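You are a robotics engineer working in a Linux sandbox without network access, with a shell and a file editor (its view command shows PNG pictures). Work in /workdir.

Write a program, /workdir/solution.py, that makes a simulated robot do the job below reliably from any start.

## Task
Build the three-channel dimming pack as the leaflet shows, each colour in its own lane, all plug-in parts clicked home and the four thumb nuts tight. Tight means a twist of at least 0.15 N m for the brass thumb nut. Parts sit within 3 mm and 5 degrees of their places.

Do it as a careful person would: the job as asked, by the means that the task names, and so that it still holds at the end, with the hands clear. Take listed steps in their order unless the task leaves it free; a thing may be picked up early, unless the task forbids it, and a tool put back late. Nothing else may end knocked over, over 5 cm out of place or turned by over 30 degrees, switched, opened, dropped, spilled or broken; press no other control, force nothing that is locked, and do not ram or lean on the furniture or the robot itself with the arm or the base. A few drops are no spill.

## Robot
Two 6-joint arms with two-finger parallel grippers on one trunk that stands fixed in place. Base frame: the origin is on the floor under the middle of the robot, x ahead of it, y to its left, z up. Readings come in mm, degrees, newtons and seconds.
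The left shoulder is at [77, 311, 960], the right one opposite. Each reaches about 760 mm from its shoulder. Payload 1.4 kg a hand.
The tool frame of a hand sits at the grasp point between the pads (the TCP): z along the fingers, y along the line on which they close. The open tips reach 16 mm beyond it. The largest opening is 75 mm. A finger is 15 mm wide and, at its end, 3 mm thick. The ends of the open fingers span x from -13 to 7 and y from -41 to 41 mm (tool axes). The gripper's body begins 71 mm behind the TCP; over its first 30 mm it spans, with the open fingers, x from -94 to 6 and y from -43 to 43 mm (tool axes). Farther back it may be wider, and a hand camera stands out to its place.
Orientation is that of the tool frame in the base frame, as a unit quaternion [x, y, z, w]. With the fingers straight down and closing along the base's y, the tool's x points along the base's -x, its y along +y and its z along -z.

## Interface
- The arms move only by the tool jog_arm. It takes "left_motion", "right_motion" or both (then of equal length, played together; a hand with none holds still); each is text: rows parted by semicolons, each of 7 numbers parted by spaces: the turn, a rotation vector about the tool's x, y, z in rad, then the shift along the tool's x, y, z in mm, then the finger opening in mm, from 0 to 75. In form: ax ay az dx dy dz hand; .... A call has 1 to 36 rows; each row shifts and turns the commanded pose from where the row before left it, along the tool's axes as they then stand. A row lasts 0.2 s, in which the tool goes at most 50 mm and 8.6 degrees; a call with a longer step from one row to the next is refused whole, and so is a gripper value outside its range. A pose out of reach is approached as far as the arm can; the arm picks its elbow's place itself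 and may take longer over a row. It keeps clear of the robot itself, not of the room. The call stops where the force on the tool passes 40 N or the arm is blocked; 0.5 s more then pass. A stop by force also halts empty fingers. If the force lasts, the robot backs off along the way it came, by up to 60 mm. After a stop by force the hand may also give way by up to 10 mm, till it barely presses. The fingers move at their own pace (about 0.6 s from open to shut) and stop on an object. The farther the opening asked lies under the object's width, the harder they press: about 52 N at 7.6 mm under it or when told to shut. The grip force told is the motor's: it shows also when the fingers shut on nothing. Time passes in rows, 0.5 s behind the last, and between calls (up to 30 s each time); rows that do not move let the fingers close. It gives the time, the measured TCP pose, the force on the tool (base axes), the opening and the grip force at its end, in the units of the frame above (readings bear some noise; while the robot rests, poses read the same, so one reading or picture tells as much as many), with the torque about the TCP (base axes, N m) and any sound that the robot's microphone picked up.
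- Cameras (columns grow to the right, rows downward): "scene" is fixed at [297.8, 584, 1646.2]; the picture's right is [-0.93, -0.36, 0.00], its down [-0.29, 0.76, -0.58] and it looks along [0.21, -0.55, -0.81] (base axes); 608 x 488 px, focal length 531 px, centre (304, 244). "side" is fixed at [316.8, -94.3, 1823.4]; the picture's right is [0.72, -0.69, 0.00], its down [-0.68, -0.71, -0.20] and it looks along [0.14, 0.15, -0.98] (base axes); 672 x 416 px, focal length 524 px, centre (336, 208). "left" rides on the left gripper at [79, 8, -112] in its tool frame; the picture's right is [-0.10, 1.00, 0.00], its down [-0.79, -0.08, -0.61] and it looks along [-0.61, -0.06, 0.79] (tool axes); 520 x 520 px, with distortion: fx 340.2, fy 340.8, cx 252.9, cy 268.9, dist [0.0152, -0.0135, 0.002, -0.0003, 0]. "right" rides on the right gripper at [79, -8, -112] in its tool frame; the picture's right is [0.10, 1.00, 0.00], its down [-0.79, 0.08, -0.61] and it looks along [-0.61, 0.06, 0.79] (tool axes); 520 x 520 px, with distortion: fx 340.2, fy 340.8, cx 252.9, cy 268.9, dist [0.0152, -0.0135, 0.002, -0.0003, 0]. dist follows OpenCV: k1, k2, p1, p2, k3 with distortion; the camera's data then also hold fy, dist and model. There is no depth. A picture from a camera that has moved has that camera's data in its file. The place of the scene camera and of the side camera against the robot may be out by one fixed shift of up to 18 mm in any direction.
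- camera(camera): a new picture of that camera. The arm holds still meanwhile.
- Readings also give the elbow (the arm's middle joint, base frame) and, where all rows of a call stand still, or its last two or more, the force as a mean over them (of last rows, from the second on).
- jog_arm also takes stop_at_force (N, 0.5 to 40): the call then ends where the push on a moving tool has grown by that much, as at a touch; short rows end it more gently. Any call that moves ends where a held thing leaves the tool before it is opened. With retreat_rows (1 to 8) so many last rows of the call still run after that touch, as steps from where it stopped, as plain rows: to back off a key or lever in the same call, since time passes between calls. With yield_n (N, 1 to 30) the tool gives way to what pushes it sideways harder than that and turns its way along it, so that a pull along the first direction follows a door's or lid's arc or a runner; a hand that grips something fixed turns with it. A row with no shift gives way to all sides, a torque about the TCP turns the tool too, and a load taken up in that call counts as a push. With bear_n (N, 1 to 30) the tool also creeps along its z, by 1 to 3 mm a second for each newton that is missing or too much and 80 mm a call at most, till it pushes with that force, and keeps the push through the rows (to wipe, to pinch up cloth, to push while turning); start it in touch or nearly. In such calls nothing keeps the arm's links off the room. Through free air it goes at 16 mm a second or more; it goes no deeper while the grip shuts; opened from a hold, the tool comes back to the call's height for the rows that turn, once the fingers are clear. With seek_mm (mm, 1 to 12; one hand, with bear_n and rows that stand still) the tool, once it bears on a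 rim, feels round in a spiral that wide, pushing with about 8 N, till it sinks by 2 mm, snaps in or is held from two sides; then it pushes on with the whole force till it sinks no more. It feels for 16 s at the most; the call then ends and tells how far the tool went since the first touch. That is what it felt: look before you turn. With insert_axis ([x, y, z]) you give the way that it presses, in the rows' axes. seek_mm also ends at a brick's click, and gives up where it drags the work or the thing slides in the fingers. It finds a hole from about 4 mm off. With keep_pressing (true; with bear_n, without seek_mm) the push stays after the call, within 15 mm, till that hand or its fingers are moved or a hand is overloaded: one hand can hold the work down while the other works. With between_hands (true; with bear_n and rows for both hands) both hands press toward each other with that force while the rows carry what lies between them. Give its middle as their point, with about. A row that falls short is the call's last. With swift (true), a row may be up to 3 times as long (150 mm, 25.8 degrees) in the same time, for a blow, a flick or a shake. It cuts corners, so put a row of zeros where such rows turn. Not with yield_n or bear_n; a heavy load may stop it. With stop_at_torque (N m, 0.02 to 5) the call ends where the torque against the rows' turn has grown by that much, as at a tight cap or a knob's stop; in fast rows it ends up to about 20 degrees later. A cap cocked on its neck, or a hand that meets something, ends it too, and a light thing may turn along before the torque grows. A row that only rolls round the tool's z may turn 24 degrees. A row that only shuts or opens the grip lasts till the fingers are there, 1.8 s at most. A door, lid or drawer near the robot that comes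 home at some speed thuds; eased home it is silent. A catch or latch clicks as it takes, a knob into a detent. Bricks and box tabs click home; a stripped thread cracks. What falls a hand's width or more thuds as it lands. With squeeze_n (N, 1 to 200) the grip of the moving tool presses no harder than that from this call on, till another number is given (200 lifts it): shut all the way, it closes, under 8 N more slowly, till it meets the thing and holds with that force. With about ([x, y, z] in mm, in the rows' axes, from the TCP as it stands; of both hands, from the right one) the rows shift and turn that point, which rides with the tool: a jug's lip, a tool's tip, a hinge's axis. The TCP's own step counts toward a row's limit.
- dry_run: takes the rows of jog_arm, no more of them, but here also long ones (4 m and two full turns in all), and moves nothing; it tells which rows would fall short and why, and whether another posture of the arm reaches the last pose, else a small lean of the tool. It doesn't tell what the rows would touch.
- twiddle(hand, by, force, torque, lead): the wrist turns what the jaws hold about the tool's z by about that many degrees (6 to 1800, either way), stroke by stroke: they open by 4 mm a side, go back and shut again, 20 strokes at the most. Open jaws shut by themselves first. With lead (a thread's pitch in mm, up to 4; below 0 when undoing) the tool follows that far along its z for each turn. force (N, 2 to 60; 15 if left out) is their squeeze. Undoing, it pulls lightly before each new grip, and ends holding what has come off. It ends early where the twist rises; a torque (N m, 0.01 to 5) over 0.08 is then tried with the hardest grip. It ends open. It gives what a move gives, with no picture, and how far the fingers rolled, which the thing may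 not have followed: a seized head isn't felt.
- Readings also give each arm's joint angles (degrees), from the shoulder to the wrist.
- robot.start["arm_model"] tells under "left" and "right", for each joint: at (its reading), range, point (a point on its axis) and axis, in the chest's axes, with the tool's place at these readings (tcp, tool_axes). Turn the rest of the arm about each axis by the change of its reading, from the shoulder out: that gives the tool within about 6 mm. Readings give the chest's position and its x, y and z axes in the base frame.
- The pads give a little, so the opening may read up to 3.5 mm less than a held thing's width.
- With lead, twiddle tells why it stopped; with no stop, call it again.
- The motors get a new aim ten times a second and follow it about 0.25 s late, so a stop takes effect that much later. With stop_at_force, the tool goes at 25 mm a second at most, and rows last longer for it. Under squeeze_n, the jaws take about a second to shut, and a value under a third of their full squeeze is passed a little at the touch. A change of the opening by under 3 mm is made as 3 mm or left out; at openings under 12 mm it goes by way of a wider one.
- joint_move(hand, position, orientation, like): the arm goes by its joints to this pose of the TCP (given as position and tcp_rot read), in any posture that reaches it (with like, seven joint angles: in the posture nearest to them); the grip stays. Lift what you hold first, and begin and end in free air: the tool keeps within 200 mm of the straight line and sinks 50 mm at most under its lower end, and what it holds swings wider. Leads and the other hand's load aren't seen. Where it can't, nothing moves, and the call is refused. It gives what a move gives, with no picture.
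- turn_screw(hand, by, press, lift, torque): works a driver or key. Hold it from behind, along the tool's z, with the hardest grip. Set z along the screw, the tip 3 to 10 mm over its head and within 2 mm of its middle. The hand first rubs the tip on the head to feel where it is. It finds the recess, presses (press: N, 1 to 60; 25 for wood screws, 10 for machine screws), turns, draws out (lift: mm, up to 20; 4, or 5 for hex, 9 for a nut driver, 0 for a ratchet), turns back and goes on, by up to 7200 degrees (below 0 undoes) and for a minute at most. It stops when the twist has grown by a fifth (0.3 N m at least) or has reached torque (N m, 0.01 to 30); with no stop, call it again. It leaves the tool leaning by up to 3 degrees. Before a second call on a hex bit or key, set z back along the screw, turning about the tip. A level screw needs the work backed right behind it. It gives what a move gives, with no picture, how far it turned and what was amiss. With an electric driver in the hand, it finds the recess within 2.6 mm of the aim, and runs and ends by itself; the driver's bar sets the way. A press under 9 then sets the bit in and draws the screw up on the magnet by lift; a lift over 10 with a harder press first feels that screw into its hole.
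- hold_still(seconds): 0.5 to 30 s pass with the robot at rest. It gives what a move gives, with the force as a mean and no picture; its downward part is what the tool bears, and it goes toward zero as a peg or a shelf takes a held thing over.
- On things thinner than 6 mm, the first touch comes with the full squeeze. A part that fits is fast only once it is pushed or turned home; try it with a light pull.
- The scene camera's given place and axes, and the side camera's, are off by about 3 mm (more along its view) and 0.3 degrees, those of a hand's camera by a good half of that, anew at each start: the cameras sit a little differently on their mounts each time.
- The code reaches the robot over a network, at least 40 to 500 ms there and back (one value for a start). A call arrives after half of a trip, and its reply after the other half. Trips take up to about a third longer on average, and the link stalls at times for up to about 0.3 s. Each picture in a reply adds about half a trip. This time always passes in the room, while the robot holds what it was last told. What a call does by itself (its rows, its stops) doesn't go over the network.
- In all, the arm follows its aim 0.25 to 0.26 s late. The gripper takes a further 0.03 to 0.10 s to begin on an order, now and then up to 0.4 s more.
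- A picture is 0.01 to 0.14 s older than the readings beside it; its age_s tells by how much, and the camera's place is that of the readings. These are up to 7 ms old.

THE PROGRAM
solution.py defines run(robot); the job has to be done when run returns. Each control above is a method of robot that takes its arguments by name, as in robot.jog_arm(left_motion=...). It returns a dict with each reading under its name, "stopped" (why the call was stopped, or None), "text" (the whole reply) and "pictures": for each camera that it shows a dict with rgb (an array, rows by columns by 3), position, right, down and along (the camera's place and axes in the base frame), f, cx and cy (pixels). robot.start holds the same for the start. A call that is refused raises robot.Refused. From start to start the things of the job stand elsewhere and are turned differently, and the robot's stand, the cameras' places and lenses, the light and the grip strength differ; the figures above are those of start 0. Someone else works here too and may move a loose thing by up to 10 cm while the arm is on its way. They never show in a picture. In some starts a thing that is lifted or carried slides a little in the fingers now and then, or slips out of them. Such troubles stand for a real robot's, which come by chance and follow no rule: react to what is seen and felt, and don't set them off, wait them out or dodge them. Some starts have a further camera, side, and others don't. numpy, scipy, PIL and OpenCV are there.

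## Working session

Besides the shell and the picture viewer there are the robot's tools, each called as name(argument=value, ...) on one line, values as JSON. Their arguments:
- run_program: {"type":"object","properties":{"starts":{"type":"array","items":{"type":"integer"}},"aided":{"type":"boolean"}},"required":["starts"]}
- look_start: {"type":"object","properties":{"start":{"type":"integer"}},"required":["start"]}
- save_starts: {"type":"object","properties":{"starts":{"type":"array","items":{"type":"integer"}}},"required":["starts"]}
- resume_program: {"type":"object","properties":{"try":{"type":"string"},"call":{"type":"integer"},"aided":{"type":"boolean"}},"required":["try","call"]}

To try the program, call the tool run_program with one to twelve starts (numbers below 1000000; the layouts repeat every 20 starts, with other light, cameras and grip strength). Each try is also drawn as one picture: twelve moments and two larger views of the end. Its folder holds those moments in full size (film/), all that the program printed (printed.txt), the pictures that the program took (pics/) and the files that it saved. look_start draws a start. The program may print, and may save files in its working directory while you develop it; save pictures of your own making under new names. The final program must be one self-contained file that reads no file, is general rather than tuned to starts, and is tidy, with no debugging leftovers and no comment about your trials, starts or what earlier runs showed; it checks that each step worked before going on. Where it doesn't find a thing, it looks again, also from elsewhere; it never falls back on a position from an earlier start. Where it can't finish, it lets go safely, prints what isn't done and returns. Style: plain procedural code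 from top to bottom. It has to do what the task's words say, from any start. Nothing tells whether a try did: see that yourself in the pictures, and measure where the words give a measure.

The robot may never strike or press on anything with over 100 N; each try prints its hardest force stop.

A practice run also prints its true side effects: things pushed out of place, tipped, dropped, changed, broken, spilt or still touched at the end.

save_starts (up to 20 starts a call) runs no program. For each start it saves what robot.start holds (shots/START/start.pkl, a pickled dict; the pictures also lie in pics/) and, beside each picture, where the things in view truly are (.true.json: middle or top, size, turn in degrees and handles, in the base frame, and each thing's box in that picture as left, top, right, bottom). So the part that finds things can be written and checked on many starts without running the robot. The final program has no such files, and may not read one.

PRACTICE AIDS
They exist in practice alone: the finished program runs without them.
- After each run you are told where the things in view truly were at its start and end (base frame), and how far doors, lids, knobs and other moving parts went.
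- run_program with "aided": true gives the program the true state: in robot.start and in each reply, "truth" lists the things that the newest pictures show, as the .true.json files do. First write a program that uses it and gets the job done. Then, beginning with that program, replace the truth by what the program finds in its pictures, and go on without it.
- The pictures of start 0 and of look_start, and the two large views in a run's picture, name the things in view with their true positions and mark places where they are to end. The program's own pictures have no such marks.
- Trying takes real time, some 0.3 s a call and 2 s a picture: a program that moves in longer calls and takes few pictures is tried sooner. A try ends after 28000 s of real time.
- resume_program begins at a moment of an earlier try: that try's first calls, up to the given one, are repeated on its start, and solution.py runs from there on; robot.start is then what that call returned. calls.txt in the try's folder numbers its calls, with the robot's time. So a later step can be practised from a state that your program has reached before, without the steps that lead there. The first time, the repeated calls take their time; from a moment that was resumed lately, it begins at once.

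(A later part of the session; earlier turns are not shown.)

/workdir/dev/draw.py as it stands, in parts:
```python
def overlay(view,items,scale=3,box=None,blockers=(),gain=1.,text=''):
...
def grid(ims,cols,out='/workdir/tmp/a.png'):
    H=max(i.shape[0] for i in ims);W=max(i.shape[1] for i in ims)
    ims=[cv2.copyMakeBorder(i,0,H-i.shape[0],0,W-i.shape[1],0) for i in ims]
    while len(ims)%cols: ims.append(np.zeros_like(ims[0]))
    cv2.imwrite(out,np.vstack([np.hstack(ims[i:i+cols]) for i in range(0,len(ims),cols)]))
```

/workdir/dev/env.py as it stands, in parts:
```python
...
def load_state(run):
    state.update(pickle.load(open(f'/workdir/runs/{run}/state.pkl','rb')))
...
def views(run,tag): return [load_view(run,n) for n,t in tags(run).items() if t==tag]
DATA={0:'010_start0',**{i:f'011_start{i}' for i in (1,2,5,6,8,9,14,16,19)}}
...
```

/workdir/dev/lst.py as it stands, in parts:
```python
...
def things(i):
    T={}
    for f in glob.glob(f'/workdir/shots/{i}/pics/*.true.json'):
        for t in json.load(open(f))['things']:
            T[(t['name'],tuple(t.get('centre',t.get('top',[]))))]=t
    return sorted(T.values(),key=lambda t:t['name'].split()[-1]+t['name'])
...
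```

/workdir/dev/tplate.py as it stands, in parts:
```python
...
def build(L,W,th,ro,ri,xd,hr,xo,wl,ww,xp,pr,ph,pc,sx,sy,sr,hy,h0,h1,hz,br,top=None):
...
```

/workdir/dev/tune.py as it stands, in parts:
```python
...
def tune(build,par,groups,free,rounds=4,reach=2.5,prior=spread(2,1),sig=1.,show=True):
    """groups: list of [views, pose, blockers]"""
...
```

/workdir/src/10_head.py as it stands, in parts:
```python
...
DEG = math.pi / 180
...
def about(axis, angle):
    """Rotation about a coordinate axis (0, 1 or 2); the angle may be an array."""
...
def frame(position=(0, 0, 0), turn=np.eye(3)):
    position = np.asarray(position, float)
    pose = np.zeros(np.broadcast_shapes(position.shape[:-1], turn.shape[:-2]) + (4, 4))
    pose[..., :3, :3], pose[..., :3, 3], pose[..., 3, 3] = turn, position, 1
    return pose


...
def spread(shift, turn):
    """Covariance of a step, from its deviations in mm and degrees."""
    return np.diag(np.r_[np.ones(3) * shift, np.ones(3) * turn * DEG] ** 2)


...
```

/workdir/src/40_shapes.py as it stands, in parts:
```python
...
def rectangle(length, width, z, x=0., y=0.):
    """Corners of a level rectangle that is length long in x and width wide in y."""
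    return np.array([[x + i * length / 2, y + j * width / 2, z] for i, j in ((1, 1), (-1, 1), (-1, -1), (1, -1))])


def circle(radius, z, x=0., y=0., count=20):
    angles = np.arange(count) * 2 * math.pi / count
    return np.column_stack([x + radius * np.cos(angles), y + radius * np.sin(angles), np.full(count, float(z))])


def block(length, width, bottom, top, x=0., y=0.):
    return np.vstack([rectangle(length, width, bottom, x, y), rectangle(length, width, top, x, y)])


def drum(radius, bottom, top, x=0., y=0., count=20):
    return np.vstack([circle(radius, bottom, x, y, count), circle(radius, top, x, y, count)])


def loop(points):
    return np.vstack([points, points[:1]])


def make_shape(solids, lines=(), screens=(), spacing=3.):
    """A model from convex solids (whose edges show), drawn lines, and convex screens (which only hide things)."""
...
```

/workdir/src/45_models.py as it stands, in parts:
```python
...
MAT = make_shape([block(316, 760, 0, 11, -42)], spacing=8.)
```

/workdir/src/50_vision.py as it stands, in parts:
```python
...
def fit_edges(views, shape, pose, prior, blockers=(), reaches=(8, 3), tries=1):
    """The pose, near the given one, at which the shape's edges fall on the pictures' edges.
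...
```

```bash
cd /workdir; cat src/55_room.py src/60_calib.py
```

```text
# ---------------------------------------------------------------------------------------------------- finding a way

MAP_CORNER, MAP_SIZE = np.array([0., -900.]), (1000, 1700)
HEADROOM = 70.
STATION = [block(700, 1200, -99, 0, 90), block(900, 200, 0, 900, 0, -680), block(300, 300, 0, 60, 210, 590),
           *(block(100, 480, 0, 60 * k, 145 + 20 * k) for k in range(1, 7))]


def hand_points(gap):
    """Points on the outside of the gripper and its camera, in the tool frame."""
    levels = np.array([14.5, 12, 8, 4, 0, -5, -10, -16, -22, -29, -34, -38, -48, -59, -70])
    back, thick = (np.interp(-levels, -FINGER[:, 0], FINGER[:, column]) for column in (1, 2))
    fingers = [[x, side * (gap / 2 + y), z] for z, b, t in zip(levels, back, thick) for side in (-1, 1) for y in (0, t)
               for x in np.linspace(FINGER_EDGE, b, 2 + int((FINGER_EDGE - b) / 24))]
    body = [[x, y, z] for x in (-96, 8) for y in np.linspace(-48, 48, 7) for z in (-71, -100)]
    camera = [[x, y, z] for x, z in ((88, -105), (99, -120), (70, -118), (50, -120), (28, -120)) for y in (-18, -6, 6, 18)]
    return np.array(fingers + body + camera)


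def height_map(things, swell=2):
    """The top of everything over each mm of the floor plan, for (solids, pose) pairs on the station."""
    tops = np.full(MAP_SIZE, 600, np.float32)
    placed = [carry(pose, points) for solids, pose in things for points in solids]
    for points in sorted(placed, key=lambda points: points[:, 2].max()):
        outline = cv2.convexHull(np.round((points[:, :2] - MAP_CORNER)[:, ::-1] * 8).astype(np.int32))
        cv2.fillConvexPoly(tops, outline, float(points[:, 2].max()), shift=3)
    return cv2.dilate(tops, cv2.getStructuringElement(cv2.MORPH_ELLIPSE, (2 * swell + 1,) * 2))


def clearance(tops, poses, points):
    """How high the points of each pose stay over the map."""
    placed = carry(poses, points)
    cells = np.clip(np.rint(placed[..., :2] - MAP_CORNER).astype(int), 0, np.array(MAP_SIZE) - 1)
    return (placed[..., 2] - tops[cells[..., 0], cells[..., 1]]).min(-1)


def fixtures():
    """What stays where it is: table, wall, leaflet, mat and case."""
    if 'mat' not in state:
        return [(STATION[:1], frame([500, 0, BOARD_Z - TABLE_DROP]))]
    return [(STATION, state['mat']), (MAT['solids'], state['mat']), ([block(132, 232, -9, 0), *CASE['solids']], state['case'])]


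def obstacles(without=()):
    return fixtures() + [(part['shape']['solids'], part['pose']) for part in state['parts']
                         if not any(part is other for other in without)]


def moving_points(hand):
    """The gripper with what it holds."""
    points, held = hand_points(state[hand]['gap']), state[hand].get('held')
    return np.vstack([points, carry(held['grip'], held['shape']['corners'])]) if held else points


def overhead(pose, points):
    """The pose, lifted where needed so that the points pass over everything on the mat."""
    return raised(pose, max(0., BOARD_Z + HEADROOM - carry(pose, points)[:, 2].min()))


def travel(hand, goal, gap=None, pace=1.):
    """Takes the tool straight up, across and straight down to the goal."""
    if not state[hand]['anchored']:
        rise(hand)
    start, points = tool_pose(hand), moving_points(hand)
    tops = height_map(obstacles(), 8)
    for extra in (0, 25, 50, 90, 140):
        lift, drop = raised(overhead(start, points), extra), raised(overhead(goal, points), extra)
        across = np.linspace(readings_for(hand, lift), readings_for(hand, drop), 24)
        if clearance(tops, true_pose(hand, across[2:-2]), points).min() > 8:
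            break
    follow(hand, np.vstack([straight(hand, start, lift), across, straight(hand, drop, goal)]), pace, gap)


def rise(hand):
    """Lifts the tool clear of the work, and makes its commanded pose known if a stop has lost it."""
    start = tool_pose(hand)
    follow(hand, straight(hand, start, overhead(raised(start, 10.), moving_points(hand))), .5)
    if not state[hand]['anchored']:
        anchor(hand)


def settle(hand, goal, within=.6, rounds=6):
    """Creeps up on a goal close by. Gives the distance that is left."""
    arm = state[hand]
    for attempt in range(rounds + 1):
        error = step_between(tool_pose(hand), goal)
        askew = np.linalg.norm(error[3:]) > .5 * DEG
        if attempt == rounds or np.linalg.norm(error[:3]) < within and not askew:
            return np.linalg.norm(error[:3])
        aim = arm_joints(hand, nudged(arm_pose(hand, arm['aim']), np.r_[.85 * error[:3], .8 * askew * error[3:]]))
        if not play(hand, paced(hand, [arm['aim'], aim], .5)):
            raise Trouble(f'the {hand} arm was stopped: {state["reply"]["stopped"]}')


def park(hand):
    side = 1 if hand == 'left' else -1
    pose = frame(SHOULDER[hand] + [205, side * 115, 50], tool_turn(side * 20 * DEG, 0))
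    if np.linalg.norm(tool_pose(hand)[:3, 3] - pose[:3, 3]) > 40:
        travel(hand, pose)


def take_turn(hand):
    """Clears the other arm away so that this one can work."""
    park(HANDS[1 - HANDS.index(hand)])


def bearing(hand, point):
    return math.atan2(point[1] - SHOULDER[hand][1], point[0] - SHOULDER[hand][0])


def viewpoint(hand, target, heading, slant, distance, row=125):
    """The reachable tool pose nearest to the wish that shows the target at a row in the picture's middle."""
    turns, slants, ranges = (grid.ravel() for grid in np.meshgrid(
        np.arange(-180, 180, 10) * DEG, np.arange(-10, 71, 5) * DEG, distance * np.array([1, 1.15, 1.35, 1.6])))
    mount = camera_mount(hand)
    ray = mount[:3, :3] @ unit(np.array([0, (row - 269) / 340, 1]))
    poses = frame(target, tool_turn(heading + turns, slants - math.atan2(-ray[0], ray[2])))
    poses = poses @ frame(-mount[:3, 3] - ranges[:, None] * ray)
    cost = np.abs(turns) * (.3 + math.sin(abs(slant))) + np.abs(slants - slant) + np.log(ranges / distance)
    order = np.argsort(cost)
    order = order[joint_slack(hand, poses[order]) > 4][:200]
    order = order[clearance(height_map(obstacles(), 10), poses[order], moving_points(hand)) > 20]
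    order = order[carry(poses[order], moving_points(hand))[..., 2].min(-1) > BOARD_Z + 45]
    return (poses[order[0]], cost[order[0]]) if len(order) else (None, math.inf)


def look_at(hand, target, heading, slant, distance, row=125):
    """A view of the target, or None if the arm can't get one."""
    pose = viewpoint(hand, target, heading, slant, distance, row)[0]
    if pose is None:
        return None
    travel(hand, pose)
    return look(hand)


# ---------------------------------------------------------------------------------------------------- calibration

USUAL_TERMS = np.r_[np.zeros(7), .045, .03, .5, .5, np.zeros(7)] * DEG
TERM_SPREAD = np.r_[np.array([.6, .6, .6, 2.5, 2, 3, .01, .03, .04, .15, .15, .01]) * DEG, np.full(3, 1.8), np.full(3, .2 * DEG)]
CASE_SPREAD = np.array([100., 100., 2., 1.])


def case_pose(numbers):
    return frame(numbers[:3] + BOARD_Z * UP, about(2, numbers[3]))


def sighting_errors(numbers, hand, joints, seen):
    """Steps from the case to where an arm's sightings put it, for the calibration numbers of both arms and the case."""
    terms = numbers[18 * HANDS.index(hand):][:18]
    return step_between(case_pose(numbers[36:]), true_pose(hand, joints, terms) @ camera_mount(hand, terms) @ seen)


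def recalibrate():
    """Fits both arms' errors, their cameras' mounts and the place of the case to all sightings."""
    spreads = np.r_[TERM_SPREAD, TERM_SPREAD, CASE_SPREAD]
    sightings = {hand: [np.array(column) for column in zip(*state[hand]['sightings'])] for hand in HANDS}

    def misfit(scaled):
        numbers = scaled * spreads
        errors = [scaled[:36] - np.tile(USUAL_TERMS / TERM_SPREAD, 2), scaled[38:39], (scaled[36:] - state['numbers'][36:] / CASE_SPREAD) / 2]
        for k, hand in enumerate(HANDS):
            errors.append(state[hand]['mount_weight'] @ (numbers[18 * k + 12:][:6] - state[hand]['mount_seen']))
            if sightings[hand]:
                joints, seen, weights = sightings[hand]
                errors.append((weights @ sighting_errors(numbers, hand, joints, seen)[..., None]).ravel())
        return np.concatenate(errors)

    best = least_squares(misfit, state['numbers'] / spreads, loss='soft_l1', f_scale=2., max_nfev=8, ftol=1e-4)
    state['numbers'] = best.x * spreads
    state['doubt'] = np.linalg.inv(best.jac.T @ best.jac) * np.outer(spreads, spreads)
    state['left']['terms'], state['right']['terms'] = state['numbers'][:18], state['numbers'][18:36]
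    state['case'] = case_pose(state['numbers'][36:])


def play_spread(view, point):
    """Covariance of the step by which the joints' play shifts what a view shows at a point."""
    jacobian = arm_jacobian(view['hand'], view['joints'], point)
    return BACKLASH ** 2 * jacobian @ jacobian.T + spread(.15, .03)


def case_spread(view):
    """Covariance of the step by which the case may seem displaced in a view."""
    seen = inverse(view['camera']) @ state['case']
    nudges = np.eye(40) * 1e-5
    slope = np.array([sighting_errors(state['numbers'] + nudge, view['hand'], view['joints'], seen) for nudge in nudges]) / 1e-5
    return slope.T @ state['doubt'] @ slope + play_spread(view, state['case'][:3, 3])


def note_sighting(view, fit):
    covariance = np.linalg.inv(fit['information'] + np.linalg.inv(spread(30, 10))) + play_spread(view, fit['pose'][:3, 3])
    sightings = state[view['hand']]['sightings']
    sightings.append((view['joints'], inverse(view['camera']) @ fit['pose'], np.linalg.inv(np.linalg.cholesky(covariance))))
    del sightings[20:-25]
    recalibrate()
    place_view(view)


def colour_masks(view):
    red, green, blue = np.moveaxis(view['image'] + 4, -1, 0)
    return dict(green=(green > 1.2 * red) & (green > 1.1 * blue))


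def guess_case(view):
    """Poses that the case may have, judged by the largest green patches."""
    mask = cv2.morphologyEx(colour_masks(view)['green'].astype(np.uint8), cv2.MORPH_CLOSE, np.ones((7, 7)))
    outlines = sorted(cv2.findContours(mask, cv2.RETR_EXTERNAL, cv2.CHAIN_APPROX_NONE)[0], key=cv2.contourArea)
    guesses = []
    for outline in outlines[:-4:-1]:
        corners = cv2.boxPoints(cv2.minAreaRect(on_level(view, outline[:, 0], BOARD_Z + RIM / 2)[:, :2].astype(np.float32)))
        short, long = sorted((corners[1] - corners[0], corners[2] - corners[1]), key=np.linalg.norm)
        if 150 < np.linalg.norm(long) < 300 and 60 < np.linalg.norm(short) < 190:
            guesses.append(frame([*corners.mean(0), BOARD_Z], about(2, math.atan(-long[0] / (long[1] + 1e-9)))))
    return guesses


def sight_case(view, search=False):
    """Fits the case in a view and learns from it. Tells whether it was found."""
    if search:
        fits = [fit_edges([view], CASE, guess, spread((7, 7, 10), (3, 3, 2)), (), (20, 8, 3), 80) for guess in guess_case(view)]
    else:
        prior = 2 * case_spread(view)
        reach = float(np.clip(3 + 4 * np.sqrt(np.trace(prior[:3, :3])), 6, 30).round())
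        fits = [fit_edges([view], CASE, state['case'], prior, (), (reach, 6, 3)[reach < 10:], 12 if reach < 10 else 60)]
    fit = max(fits, key=lambda fit: fit['match'], default=None)
    if fit is None or fit['count'] < 300 or fit['match'] < .55:
        return False
    note_sighting(view, fit)
    return True


def find_case():
    """A rough place of the case, from a fixed camera or else from a hand held over the table."""
    for camera in ('scene', 'side'):
        if camera in state['robot'].start['pictures']:
            for guess in guess_case(look(camera)):
                return guess
    for hand, x, y in itertools.product(HANDS, (500, 380, 620), (0, -150, 150)):
        take_turn(hand)
        view = look_at(hand, [x, y, BOARD_Z], 0., 20 * DEG, 380)
        for guess in guess_case(view) if view else []:
            return guess
    raise Trouble('the case was not found')


def calibrate(hand):
    """Looks at the case from many postures."""
    take_turn(hand)
    for turn, slant, distance in ((0, 15, 340), (0, 20, 270), (-45, 25, 260), (-90, 10, 270), (-30, 50, 300), (0, 62, 360),
                                  (30, 50, 240), (90, 10, 270), (45, 25, 260), (0, 0, 230), (0, 35, 200)):
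        middle = state['case'][:3, 3]
        view = look_at(hand, middle, bearing(hand, middle) + turn * DEG, slant * DEG, distance)
        if view and not (state[hand]['sightings'] and sight_case(view)):
            sight_case(view, search=True)
    if len(state[hand]['sightings']) < 5:
        raise Trouble(f'the {hand} camera could not make out the case')


def begin(robot):
    state.clear()
    state.update(robot=robot, reply=robot.start, parts=[], numbers=np.r_[USUAL_TERMS, USUAL_TERMS, np.zeros(4)])
    for hand in HANDS:
        mount = inverse(read_pose(hand)) @ picture_pose(robot.start['pictures'][hand])
        state[hand] = dict(terms=USUAL_TERMS, droop=np.zeros(6), gap=75., mount=mount, sightings=[],
                           mount_seen=np.zeros(6), mount_weight=np.zeros((6, 6)))
        anchor(hand)
    for hand in HANDS:
        park(hand)
    state['case'] = find_case()
    state['numbers'][36:] = [*state['case'][:2, 3], 0, rotation_vector(state['case'][:3, :3])[2]]
    for hand in HANDS:
        calibrate(hand)
```

```bash
cd /workdir; cat dev/env.py dev/hooks.py dev/x2.py dev/tune.py dev/tplate.py dev/build.py
```

```text
import sys,glob,pickle,time,os
sys.path.insert(0,'/workdir/dev')
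for _f in sorted(glob.glob('/workdir/src/[0-9]*.py')): exec(compile(open(_f).read(),_f,'exec'))
np.set_printoptions(precision=2,suppress=True,linewidth=200)
MOUNT = {'left': frame([79.05, 7.48, -112.22], rotation([-.49662, -.54671, 1.60173])),
         'right': frame([78.84, -7.73, -112.17], rotation([-.53429, -.48357, 1.4158]))}
def fresh():
    for h in HANDS: state[h]=dict(terms=np.zeros(18),droop=np.zeros(6),gap=75.,mount=MOUNT[h])
fresh()
def old_view(f):
    p,r=pickle.load(open(f,'rb')); state['reply']=r; h=os.path.basename(f).split('_')[1]
    return make_view(p,h if h in HANDS else None)
exec(open('/workdir/dev/draw.py').read())
from lst import things
def load_state(run):
    state.update(pickle.load(open(f'/workdir/runs/{run}/state.pkl','rb')))
def load_view(run,n,own=False):
    d=pickle.load(open(f'/workdir/runs/{run}/v{n:04d}.pkl','rb')); p=d['p']; p['rgb']=cv2.imdecode(p['rgb'],1); h=d['hand']
    if h:
        state['reply']={h+'_finger_gap':d['gap']}; state[h]['mount']=d['mount']
        if own: state[h]['terms']=d['terms']
    v=make_view(p,h); v.update(rgb=p['rgb'],tag=d['tag'],n=n,case=d['case']); return v
def tags(run):
    f=f'/workdir/runs/{run}/tags.pkl'
    if not os.path.exists(f): pickle.dump({int(g[-8:-4]):pickle.load(open(g,'rb'))['tag'] for g in sorted(glob.glob(f'/workdir/runs/{run}/v*.pkl'))},open(f,'wb'))
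    return pickle.load(open(f,'rb'))
def views(run,tag): return [load_view(run,n) for n,t in tags(run).items() if t==tag]
DATA={0:'010_start0',**{i:f'011_start{i}' for i in (1,2,5,6,8,9,14,16,19)}}
U6=np.array([1,1,1,DEG,DEG,DEG])
import pickle, os, sys, time
np.set_printoptions(precision=2,suppress=True,linewidth=220)
START=int(os.getcwd().split('start')[-1].split('_')[0]) if 'start' in os.getcwd() else 0
DBG=dict(n=0,tag='')
def look(camera):
    p=state['robot'].camera(camera=camera)['pictures'][camera]; v=make_view(p,camera if camera in HANDS else None); DBG['n']+=1; v['n']=DBG['n']; v['rgb']=p['rgb']
    q=dict(p); q['rgb']=cv2.imencode('.png',p['rgb'])[1]
    pickle.dump(dict(p=q,hand=v['hand'],gap=v.get('gap'),tag=DBG['tag'],terms=state[camera]['terms'] if v['hand'] else None,mount=state[camera]['mount'] if v['hand'] else None,case=state.get('case'),clock=state['reply']['clock']),open(f"v{DBG['n']:04d}.pkl",'wb'))
    return v
def save_state(name='state.pkl'):
    pickle.dump({k:v for k,v in state.items() if k not in('robot','reply') and not isinstance(k,tuple)},open(name,'wb'))
_log=open('log.txt','a',buffering=1)
def log(*a): print(f"[{state['reply']['clock']:.0f} v{DBG['n']}]",*a,file=_log)
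sys.path.insert(0,'/workdir/dev')
from lst import things
_ns=note_sighting
def note_sighting(view,fit):
    e=step_between(state['case'],fit['pose'])/[1,1,1,DEG,DEG,DEG]; t=time.time(); _ns(view,fit)
    log(view['n'],view['hand'],round(fit['match'],2),fit['count'],e,round(time.time()-t,2))
def run(robot):
    DBG['tag']='cal'; begin(robot)
    log(state['numbers'][36:],state['reply']['clock'])
    for h in HANDS: log(state[h]['terms'][:12]/DEG,state[h]['terms'][12:15])
    save_state()
    T=things(START%20); c=np.array([t for t in T if 'plate' in t['name']][0]['centre'])-[26,-253,0]
    state['mat']=frame([c[0],c[1],740]); log('case-mat',state['case'][:2,3]-c[:2])
    for t in T:
        if 'plate' not in t['name']: state['parts'].append(dict(shape=dict(solids=[drum(22,-20,30)]),pose=frame(t['centre'])))
    for h,ys in (('right',(-330,-170,0)),('left',(0,170,340))):
        take_turn(h); DBG['tag']='survey'
        for y in ys:
            for x,turn,sl in ((-160,-50,25),(-160,50,25),(-40,0,5),(60,-40,30),(60,40,30)):
                p=[c[0]+x,c[1]+y,755]; look_at(h,p,bearing(h,p)+turn*DEG,sl*DEG,300)
        for k,t in enumerate(T):
            p=t['centre']; DBG['tag']=f'part {k}'
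            if (h=='right')!=('plate' in t['name'] or 'lens' in t['name']): continue
            for turn,sl,d in (((-60,40,190),(0,10,190),(60,40,190)) if 'plate' not in t['name'] else ((-90,50,220),(-50,30,220),(0,5,220),(0,45,200),(0,68,200),(50,30,220),(90,50,220))):
                look_at(h,p,bearing(h,p)+turn*DEG,sl*DEG,d)
        DBG['tag']='near'
        for x,y in ((0,62),(0,-62),(-54,104 if h=='left' else -104)):
            p=carry(state['case'],[[x,y,10]])[0]
            for turn,sl in((-40,30),(0,65),(40,30)):
                v=look_at(h,p,bearing(h,p)+turn*DEG,sl*DEG,170)
                if v: sight_case(v)
    save_state(); log(state['reply']['clock'])
from env import *
from scipy.spatial import cKDTree
def tune(build,par,groups,free,rounds=4,reach=2.5,prior=spread(2,1),sig=1.,show=True):
    """groups: list of [views, pose, blockers]"""
    par=dict(par)
    for it in range(rounds):
        S=build(**par); key=np.c_[S['at'],S['along']*0]; dP=[]
        for k in free:
            S2=build(**{**par,k:par[k]+1e-3}); i=cKDTree(S2['at']).query(S['at'])[1]; d=(S2['at'][i]-S['at'])/1e-3; d[np.abs(d).max(1)>20]=0; dP.append(d)
        dP=np.array(dP); H=np.eye(len(free))/sig**2; g=np.zeros(len(free)); M=[]
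        for G in groups:
            V,T=G[0],G[1]; B=G[2] if len(G)>2 else ()
            r=fit_edges(V,S,T,prior,B,(4,reach),4); G[1]=T=r['pose']; M.append(r['match']); rows=[]
            for k,v in enumerate(V):
                e=edge_evidence(v,S,T,B,reach+(1.5 if len(V)>1 else 0))
                if e is None: continue
                J,pk,w,idx=e; Jp=np.einsum('ni,kni->nk',J[:,:3]@T[:3,:3],dP[:,idx])
                rows.append((np.hstack([Jp,J,np.kron(np.arange(len(V))==k,J[:,:3])]),pk,w))
            if not rows: continue
            A,pk,w=[np.vstack(x) for x in zip(*rows)]; n=len(free); reg=np.diag(np.r_[np.ones(n)*1e6,np.diag(np.linalg.inv(prior)),np.ones(3*len(V))*(1 if len(V)>1 else 1e6)]); x=np.zeros(A.shape[1])
            for blur in (1.5,1,.8,.7):
                b=w*np.exp(-.5*((pk-(A@x)[:,None])/blur)**2); t=b.sum(1)+1e-9; tr=t/(t+.15); y=(b*pk).sum(1)/t
                N=A.T@(tr[:,None]*A); u=A.T@(tr*y); x=np.linalg.solve(N+reg,u)
            K=np.linalg.inv((N+reg)[n:,n:]); H+=N[:n,:n]-N[:n,n:]@K@N[n:,:n]; g+=u[:n]-N[:n,n:]@K@u[n:]
        d=np.linalg.solve(H,g)
        for k,x in zip(free,d): par[k]+=1.3*float(np.clip(x,-1,1))
    if show: print('match %.3f'%np.mean(M),' '.join(f'{k}={par[k]:.2f}' for k in free)); print('   last step',d)
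    return par
from tune import *
def build(L,W,th,ro,ri,xd,hr,xo,wl,ww,xp,pr,ph,pc,sx,sy,sr,hy,h0,h1,hz,br,top=None):
    lines=[];sol=[block(2*L,2*W,-th,0)]
    for y in LANES:
        lines+=[loop(circle(r,0,xd,y,32 if r>9 else 12)) for r in (ro,ri,hr)]+[loop(rectangle(wl,ww,0,xo,y))]
        sol+=[np.vstack([drum(pr,0,ph-pc,xp,y),circle(pr-pc,ph,xp,y)])]
    lines+=[loop(circle(sr,0,x*sx,y*sy,12)) for x in(-1,1) for y in(-1,1)]
    for y in(-hy,hy):
        sol+=[drum(br,0,hz-2,x,y) for x in(h0,h1)]+[drum(br,h0+2,h1-2)[:,[2,1,0]]+[0,y,hz]]
    return make_shape(sol,lines,spacing=4.)
par=dict(L=66,W=116,th=2.5,ro=20.2,ri=16.6,xd=-35,hr=4.2,xo=37,wl=30,ww=36,xp=1,pr=5,ph=6.7,pc=.8,sx=53,sy=103,sr=3.7,hy=31,h0=-12,h1=46,hz=25,br=3)
G=[]
for i in (0,5,6,8,14,19):
    load_state(DATA[i]); T=frame(np.array(things(i)[15]['centre'])*[1,1,0]+[0,0,766.5])
    S=build(**par); T=frame(carry(state['case'],[[26,-263,7]])[0],state['case'][:3,:3])
    for v in views(DATA[i],'part 15'):
        r=fit_edges([v],S,T,spread(3,.7),(),(12,5,3),40)
        if r['match']>.4: G.append([[v],r['pose']])
print(len(G))
pickle.dump([(g[0][0]['n'],g[1]) for g in G],open('/workdir/tmp/g.pkl','wb'))
p=tune(build,par,G,[k for k in par if k not in('pc',)],6,reach=4)
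S=build(**p); grid([overlay(g[0][0],[(S,g[1])],2.4,(60,0,460,220),gain=1.7) for g in (G[-7],G[-5],G[-3],G[-2])],2)
import glob,sys
def source(): return ''.join(open(f).read() for f in sorted(glob.glob('/workdir/src/[0-9]*.py')))
if __name__=='__main__':
    s=source()
    for f in sys.argv[1:]: s+='\n\n'+open(f).read()
    open('/workdir/solution.py','w').write(s.rstrip('\n')+'\n'); print(s.count('\n'),'lines')
```

```bash
cd /workdir; cat dev/draw.py dev/lst.py; ls start0/pics; python3 -c "
import sys; sys.path.insert(0,'dev')
from lst import things
for t in things(0): print(t)"
```

```text
def overlay(view,items,scale=3,box=None,blockers=(),gain=1.,text=''):
    H,W=view['image'].shape[:2]
    if isinstance(box,(int,float)):
        c=project(view,items[0][1][:3,3]); box=(int(c[0]-box),int(c[1]-box),int(c[0]+box),int(c[1]+box))
    x0,y0,x1,y1=box or (0,0,W,min(H,330) if view['hand'] else H)
    src=np.clip(view.get('rgb',view['image'])*gain,0,255).astype(np.uint8)[:,:,::-1]
    M=np.array([[scale,0,-x0*scale],[0,scale,-y0*scale]],float)
    im=cv2.warpAffine(src,M,(int((x1-x0)*scale),int((y1-y0)*scale)),flags=cv2.INTER_CUBIC)
    for k,(shape,pose) in enumerate(items):
        e=edge_evidence(view,shape,pose,blockers,2)
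        if e is None: continue
        for u in (project(view,carry(pose,shape['at'][e[3]]))-[x0,y0])*scale:
            if abs(u).max()<1e4: cv2.circle(im,(int(u[0]*16),int(u[1]*16)),14,[(255,0,255),(255,255,0),(0,255,255)][k%3],-1,cv2.LINE_AA,4)
    if text: cv2.putText(im,text,(3,13),0,.45,(0,255,255),1)
    return im
def grid(ims,cols,out='/workdir/tmp/a.png'):
    H=max(i.shape[0] for i in ims);W=max(i.shape[1] for i in ims)
    ims=[cv2.copyMakeBorder(i,0,H-i.shape[0],0,W-i.shape[1],0) for i in ims]
    while len(ims)%cols: ims.append(np.zeros_like(ims[0]))
    cv2.imwrite(out,np.vstack([np.hstack(ims[i:i+cols]) for i in range(0,len(ims),cols)]))
import json,glob
def things(i):
    T={}
    for f in glob.glob(f'/workdir/shots/{i}/pics/*.true.json'):
        for t in json.load(open(f))['things']:
            T[(t['name'],tuple(t.get('centre',t.get('top',[]))))]=t
    return sorted(T.values(),key=lambda t:t['name'].split()[-1]+t['name'])
if __name__=='__main__':
  for i in range(20):
    print('==',i, len(things(i)))
    print('; '.join(f"{t['name'].replace(' module','').replace('brass thumb ','').replace('white ','').replace('yellow ','').replace(' lamp','')} {' '.join(str(int(c)) for c in t['centre'])} y{int(t['yaw'])} t{t['tilt']}" for t in things(i)))
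000_left.json
000_left.png
000_right.json
000_right.png
000_scene.json
000_scene.png
000_side.json
000_side.png
{'name': 'yellow fuse', 'centre': [438.0, 337.0, 757.0], 'size': [24.0, 12.0, 22.0], 'yaw': -103.0, 'tilt': 90, 'foot_top_z': [751.0, 763.0]}
{'name': 'yellow fuse', 'centre': [575.0, 227.0, 757.0], 'size': [24.0, 12.0, 22.0], 'yaw': -4.0, 'tilt': 90, 'foot_top_z': [751.0, 763.0]}
{'name': 'yellow fuse', 'centre': [558.0, 192.0, 757.0], 'size': [24.0, 12.0, 22.0], 'yaw': -33.0, 'tilt': 90, 'foot_top_z': [751.0, 763.0]}
{'name': 'green lamp lens', 'centre': [426.0, -346.0, 758.0], 'size': [17.0, 17.0, 13.0], 'yaw': -166.0, 'tilt': 0, 'foot_top_z': [751.0, 764.0]}
{'name': 'red lamp lens', 'centre': [494.0, -311.0, 758.0], 'size': [17.0, 17.0, 13.0], 'yaw': 68.0, 'tilt': 0, 'foot_top_z': [751.0, 764.0]}
{'name': 'blue dimmer module', 'centre': [577.0, 336.0, 766.0], 'size': [36.0, 30.0, 46.0], 'yaw': 30.0, 'tilt': 90, 'foot_top_z': [751.0, 781.0], 'box': [173, 314, 204, 347]}
{'name': 'green dimmer module', 'centre': [477.0, 67.0, 766.0], 'size': [36.0, 30.0, 46.0], 'yaw': -111.0, 'tilt': 90, 'foot_top_z': [751.0, 781.0], 'box': [-20, 289, 2, 319]}
{'name': 'red dimmer module', 'centre': [524.0, 253.0, 774.0], 'size': [36.0, 30.0, 46.0], 'yaw': -90.0, 'tilt': 0, 'foot_top_z': [751.0, 797.0]}
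{'name': 'white outlet module', 'centre': [659.0, 323.0, 767.0], 'size': [34.0, 28.0, 33.0], 'yaw': -90.0, 'tilt': 0, 'foot_top_z': [751.0, 784.0], 'box': [174, 353, 199, 380]}
{'name': 'white outlet module', 'centre': [659.0, 253.0, 767.0], 'size': [34.0, 28.0, 33.0], 'yaw': -90.0, 'tilt': 0, 'foot_top_z': [751.0, 784.0]}
{'name': 'white outlet module', 'centre': [659.0, 183.0, 767.0], 'size': [34.0, 28.0, 33.0], 'yaw': -90.0, 'tilt': 0, 'foot_top_z': [751.0, 784.0]}
{'name': 'brass thumb nut', 'centre': [465.0, 394.0, 752.0], 'size': [24.0, 24.0, 13.0], 'yaw': 0.0, 'tilt': 90, 'foot_top_z': [735.0, 769.0], 'box': [205, 259, 217, 277]}
{'name': 'brass thumb nut', 'centre': [396.0, 158.0, 757.0], 'size': [24.0, 24.0, 13.0], 'yaw': 123.0, 'tilt': 0, 'foot_top_z': [751.0, 764.0], 'box': [3, 233, 27, 252]}
{'name': 'brass thumb nut', 'centre': [484.0, 193.0, 757.0], 'size': [24.0, 24.0, 13.0], 'yaw': -63.0, 'tilt': 0, 'foot_top_z': [751.0, 764.0], 'box': [61, 284, 82, 300]}
{'name': 'brass thumb nut', 'centre': [382.0, 202.0, 746.0], 'size': [24.0, 24.0, 13.0], 'yaw': -27.0, 'tilt': 0, 'foot_top_z': [740.0, 753.0], 'box': [35, 215, 60, 236]}
{'name': 'black face plate', 'centre': [626.0, -253.0, 778.0], 'size': [232.0, 132.0, 31.0], 'yaw': -90.0, 'tilt': 0, 'foot_top_z': [762.0, 794.0]}
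```

View /workdir/start0/pics/000_scene.png

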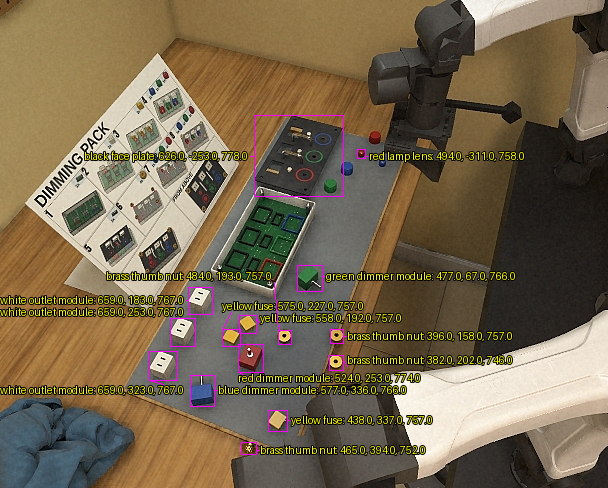

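```bash
cd /workdir; cat > dev/t10.py <<'E'
from env import *
ims=[]
i=int(sys.argv[1]); load_state(DATA[i]); T=things(i)
for k in map(int,sys.argv[2].split(',')):
    for v in views(DATA[i],f'part {k}'):
        ims.append(overlay(v,[(MAT,frame(T[k]['centre']))][:1],3,50,text=f"{i} {T[k]['name']}"))
grid(ims,6)
E
cd dev; rm -f ../tmp/a.png; python3 t10.py 0 0,5,7,8,11,12,4,14
```

```text
(no output)
```

View /workdir/tmp/a.png

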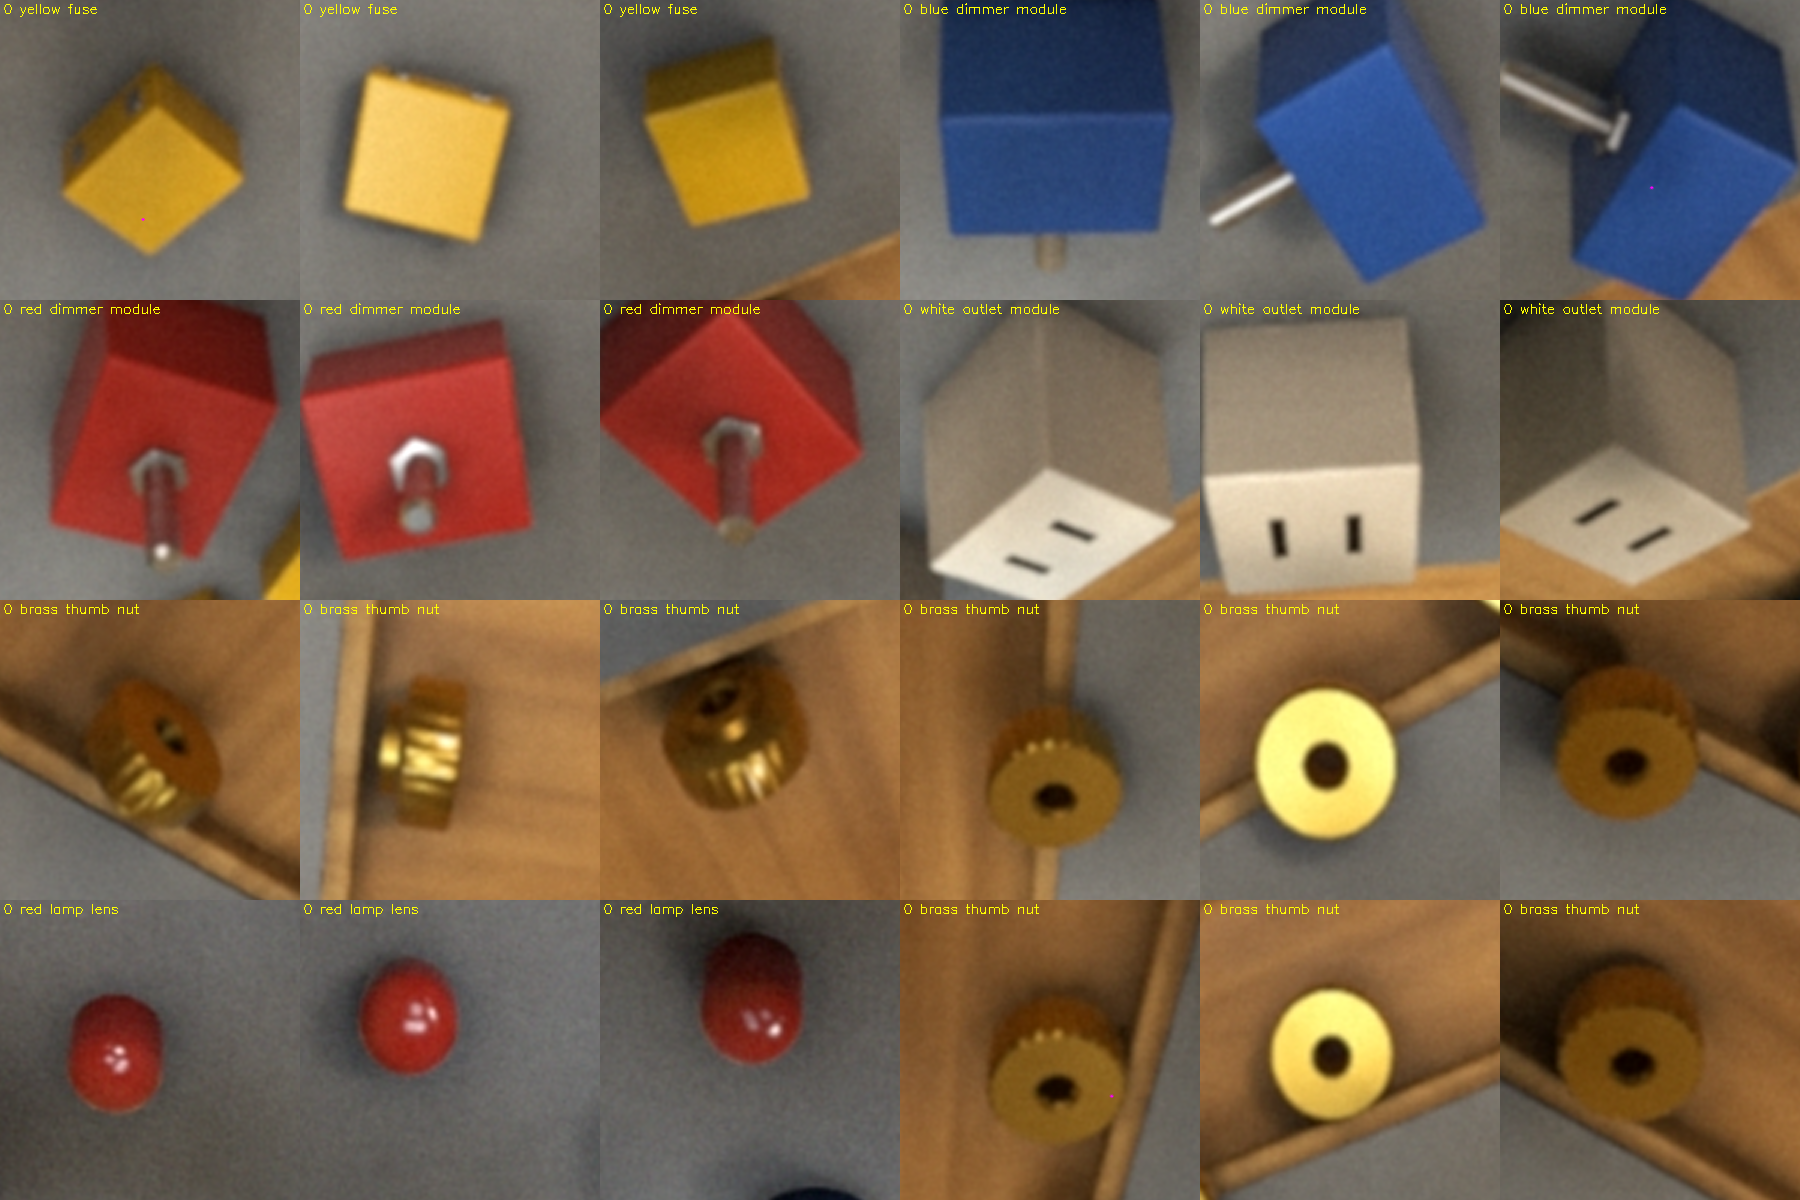

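```bash
cd /workdir; cat > dev/tparts.py <<'E'
from tune import *
def outlet(L,W,H,sy,sl,sw): return make_shape([block(L,W,0,H)],[loop(rectangle(sl,sw,H,0,y)) for y in(-sy,sy)],spacing=2.)
def fuse(L,W,H): return make_shape([block(L,W,0,H)],spacing=2.)
def dimmer(L,W,H,r,top,hr,hh): return make_shape([block(L,W,0,H),drum(r,H,top)],spacing=2.)
def nut(R,r,c,H,hr): return make_shape([drum(R,c,H,count=32),drum(r,0,c,count=24)],[loop(circle(hr,z,count=12)) for z in (0,H)],spacing=2.)
def lens(R,h,H): return make_shape([np.vstack([circle(R,0,count=24)]+[circle(R*math.cos(a),h+(H-h)*math.sin(a),count=24) for a in np.arange(0,90,15)*DEG])],spacing=2.)
K={'outlet':(outlet,dict(L=28,W=34,H=33,sy=6.3,sl=7,sw=2)),'fuse':(fuse,dict(L=12,W=24,H=22)),'dimmer':(dimmer,dict(L=30,W=36,H=24,r=3,top=46,hr=5,hh=2)),
   'nut':(nut,dict(R=12,r=7,c=3.5,H=13,hr=3.5)),'lens':(lens,dict(R=8.5,h=7,H=13))}
kind=sys.argv[1]; build,par=K[kind]; S=build(**par); Hh=S['corners'][:,2].max(); G=[]
for i in (0,5,6,8,9,14,16):
    load_state(DATA[i])
    for k,t in enumerate(things(i)):
        if kind not in t['name'] or t['tilt'] not in (0,90,180): continue
        V=views(DATA[i],f'part {k}')
        if len(V)<3: continue
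        best=None
        for yaw in np.arange(0,360,90)*DEG if kind not in('nut','lens') else [0]:
          for roll in ((0,1) if t['tilt']==90 else (0,)):
            R=about(2,t['yaw']*DEG+yaw)@about(1,t['tilt']*DEG)@about(2,roll*90*DEG)
            T=frame(t['centre'],R)@frame([0,0,-Hh/2])
            r=fit_edges(V,S,T,spread(4,2),(),(12,5,3),20)
            if best is None or r['match']>best['match']: best=r
        if best['match']>float(sys.argv[2]): G.append([V,best['pose']])
print(len(G))
p=tune(build,par,G,[k for k in par if k not in('hr','hh') or kind=='nut'],5,reach=3)
S=build(**p); grid([overlay(v,[(S,fit_edges([v],S,g[1],spread(1,.5),(),(3,))['pose'])],3,50) for g in G[:4] for v in g[0]],6,f'/workdir/tmp/{kind}.png')
E
cd dev; (for k in outlet fuse; do python3 tparts.py $k .6; done) > ../tmp/o1 2>&1 & (for k in dimmer nut lens; do python3 tparts.py $k .5; done) > ../tmp/o2 2>&1; wait; cat ../tmp/o1 ../tmp/o2; rm -f ../tmp/a.png; python3 -c "
import cv2,numpy as np
cv2.imwrite('../tmp/a.png',np.vstack([cv2.imread(f'../tmp/{k}.png')[:300] for k in ('outlet','fuse','dimmer','nut','lens')]))"
```

```text
11
match 0.867 L=27.80 W=33.86 H=32.12 sy=6.30 sl=8.87 sw=2.30
   last step [-0. -0.  0. -0. -0.  0.]
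7
match 0.761 L=11.41 W=23.66 H=21.67
   last step [ 0.01 -0.02 -0.01]
10
match 0.697 L=29.31 W=35.44 H=23.50 r=2.96 top=44.83
   last step [ 0.   -0.02  0.   -0.01 -0.  ]
2
match 0.559 R=11.82 r=7.00 c=2.33 H=14.33 hr=3.69
   last step [ 0.01  0.   -0.14  0.04 -0.03]
6
match 0.967 R=8.24 h=8.49 H=14.32
   last step [-0.    0.05 -0.04]
```

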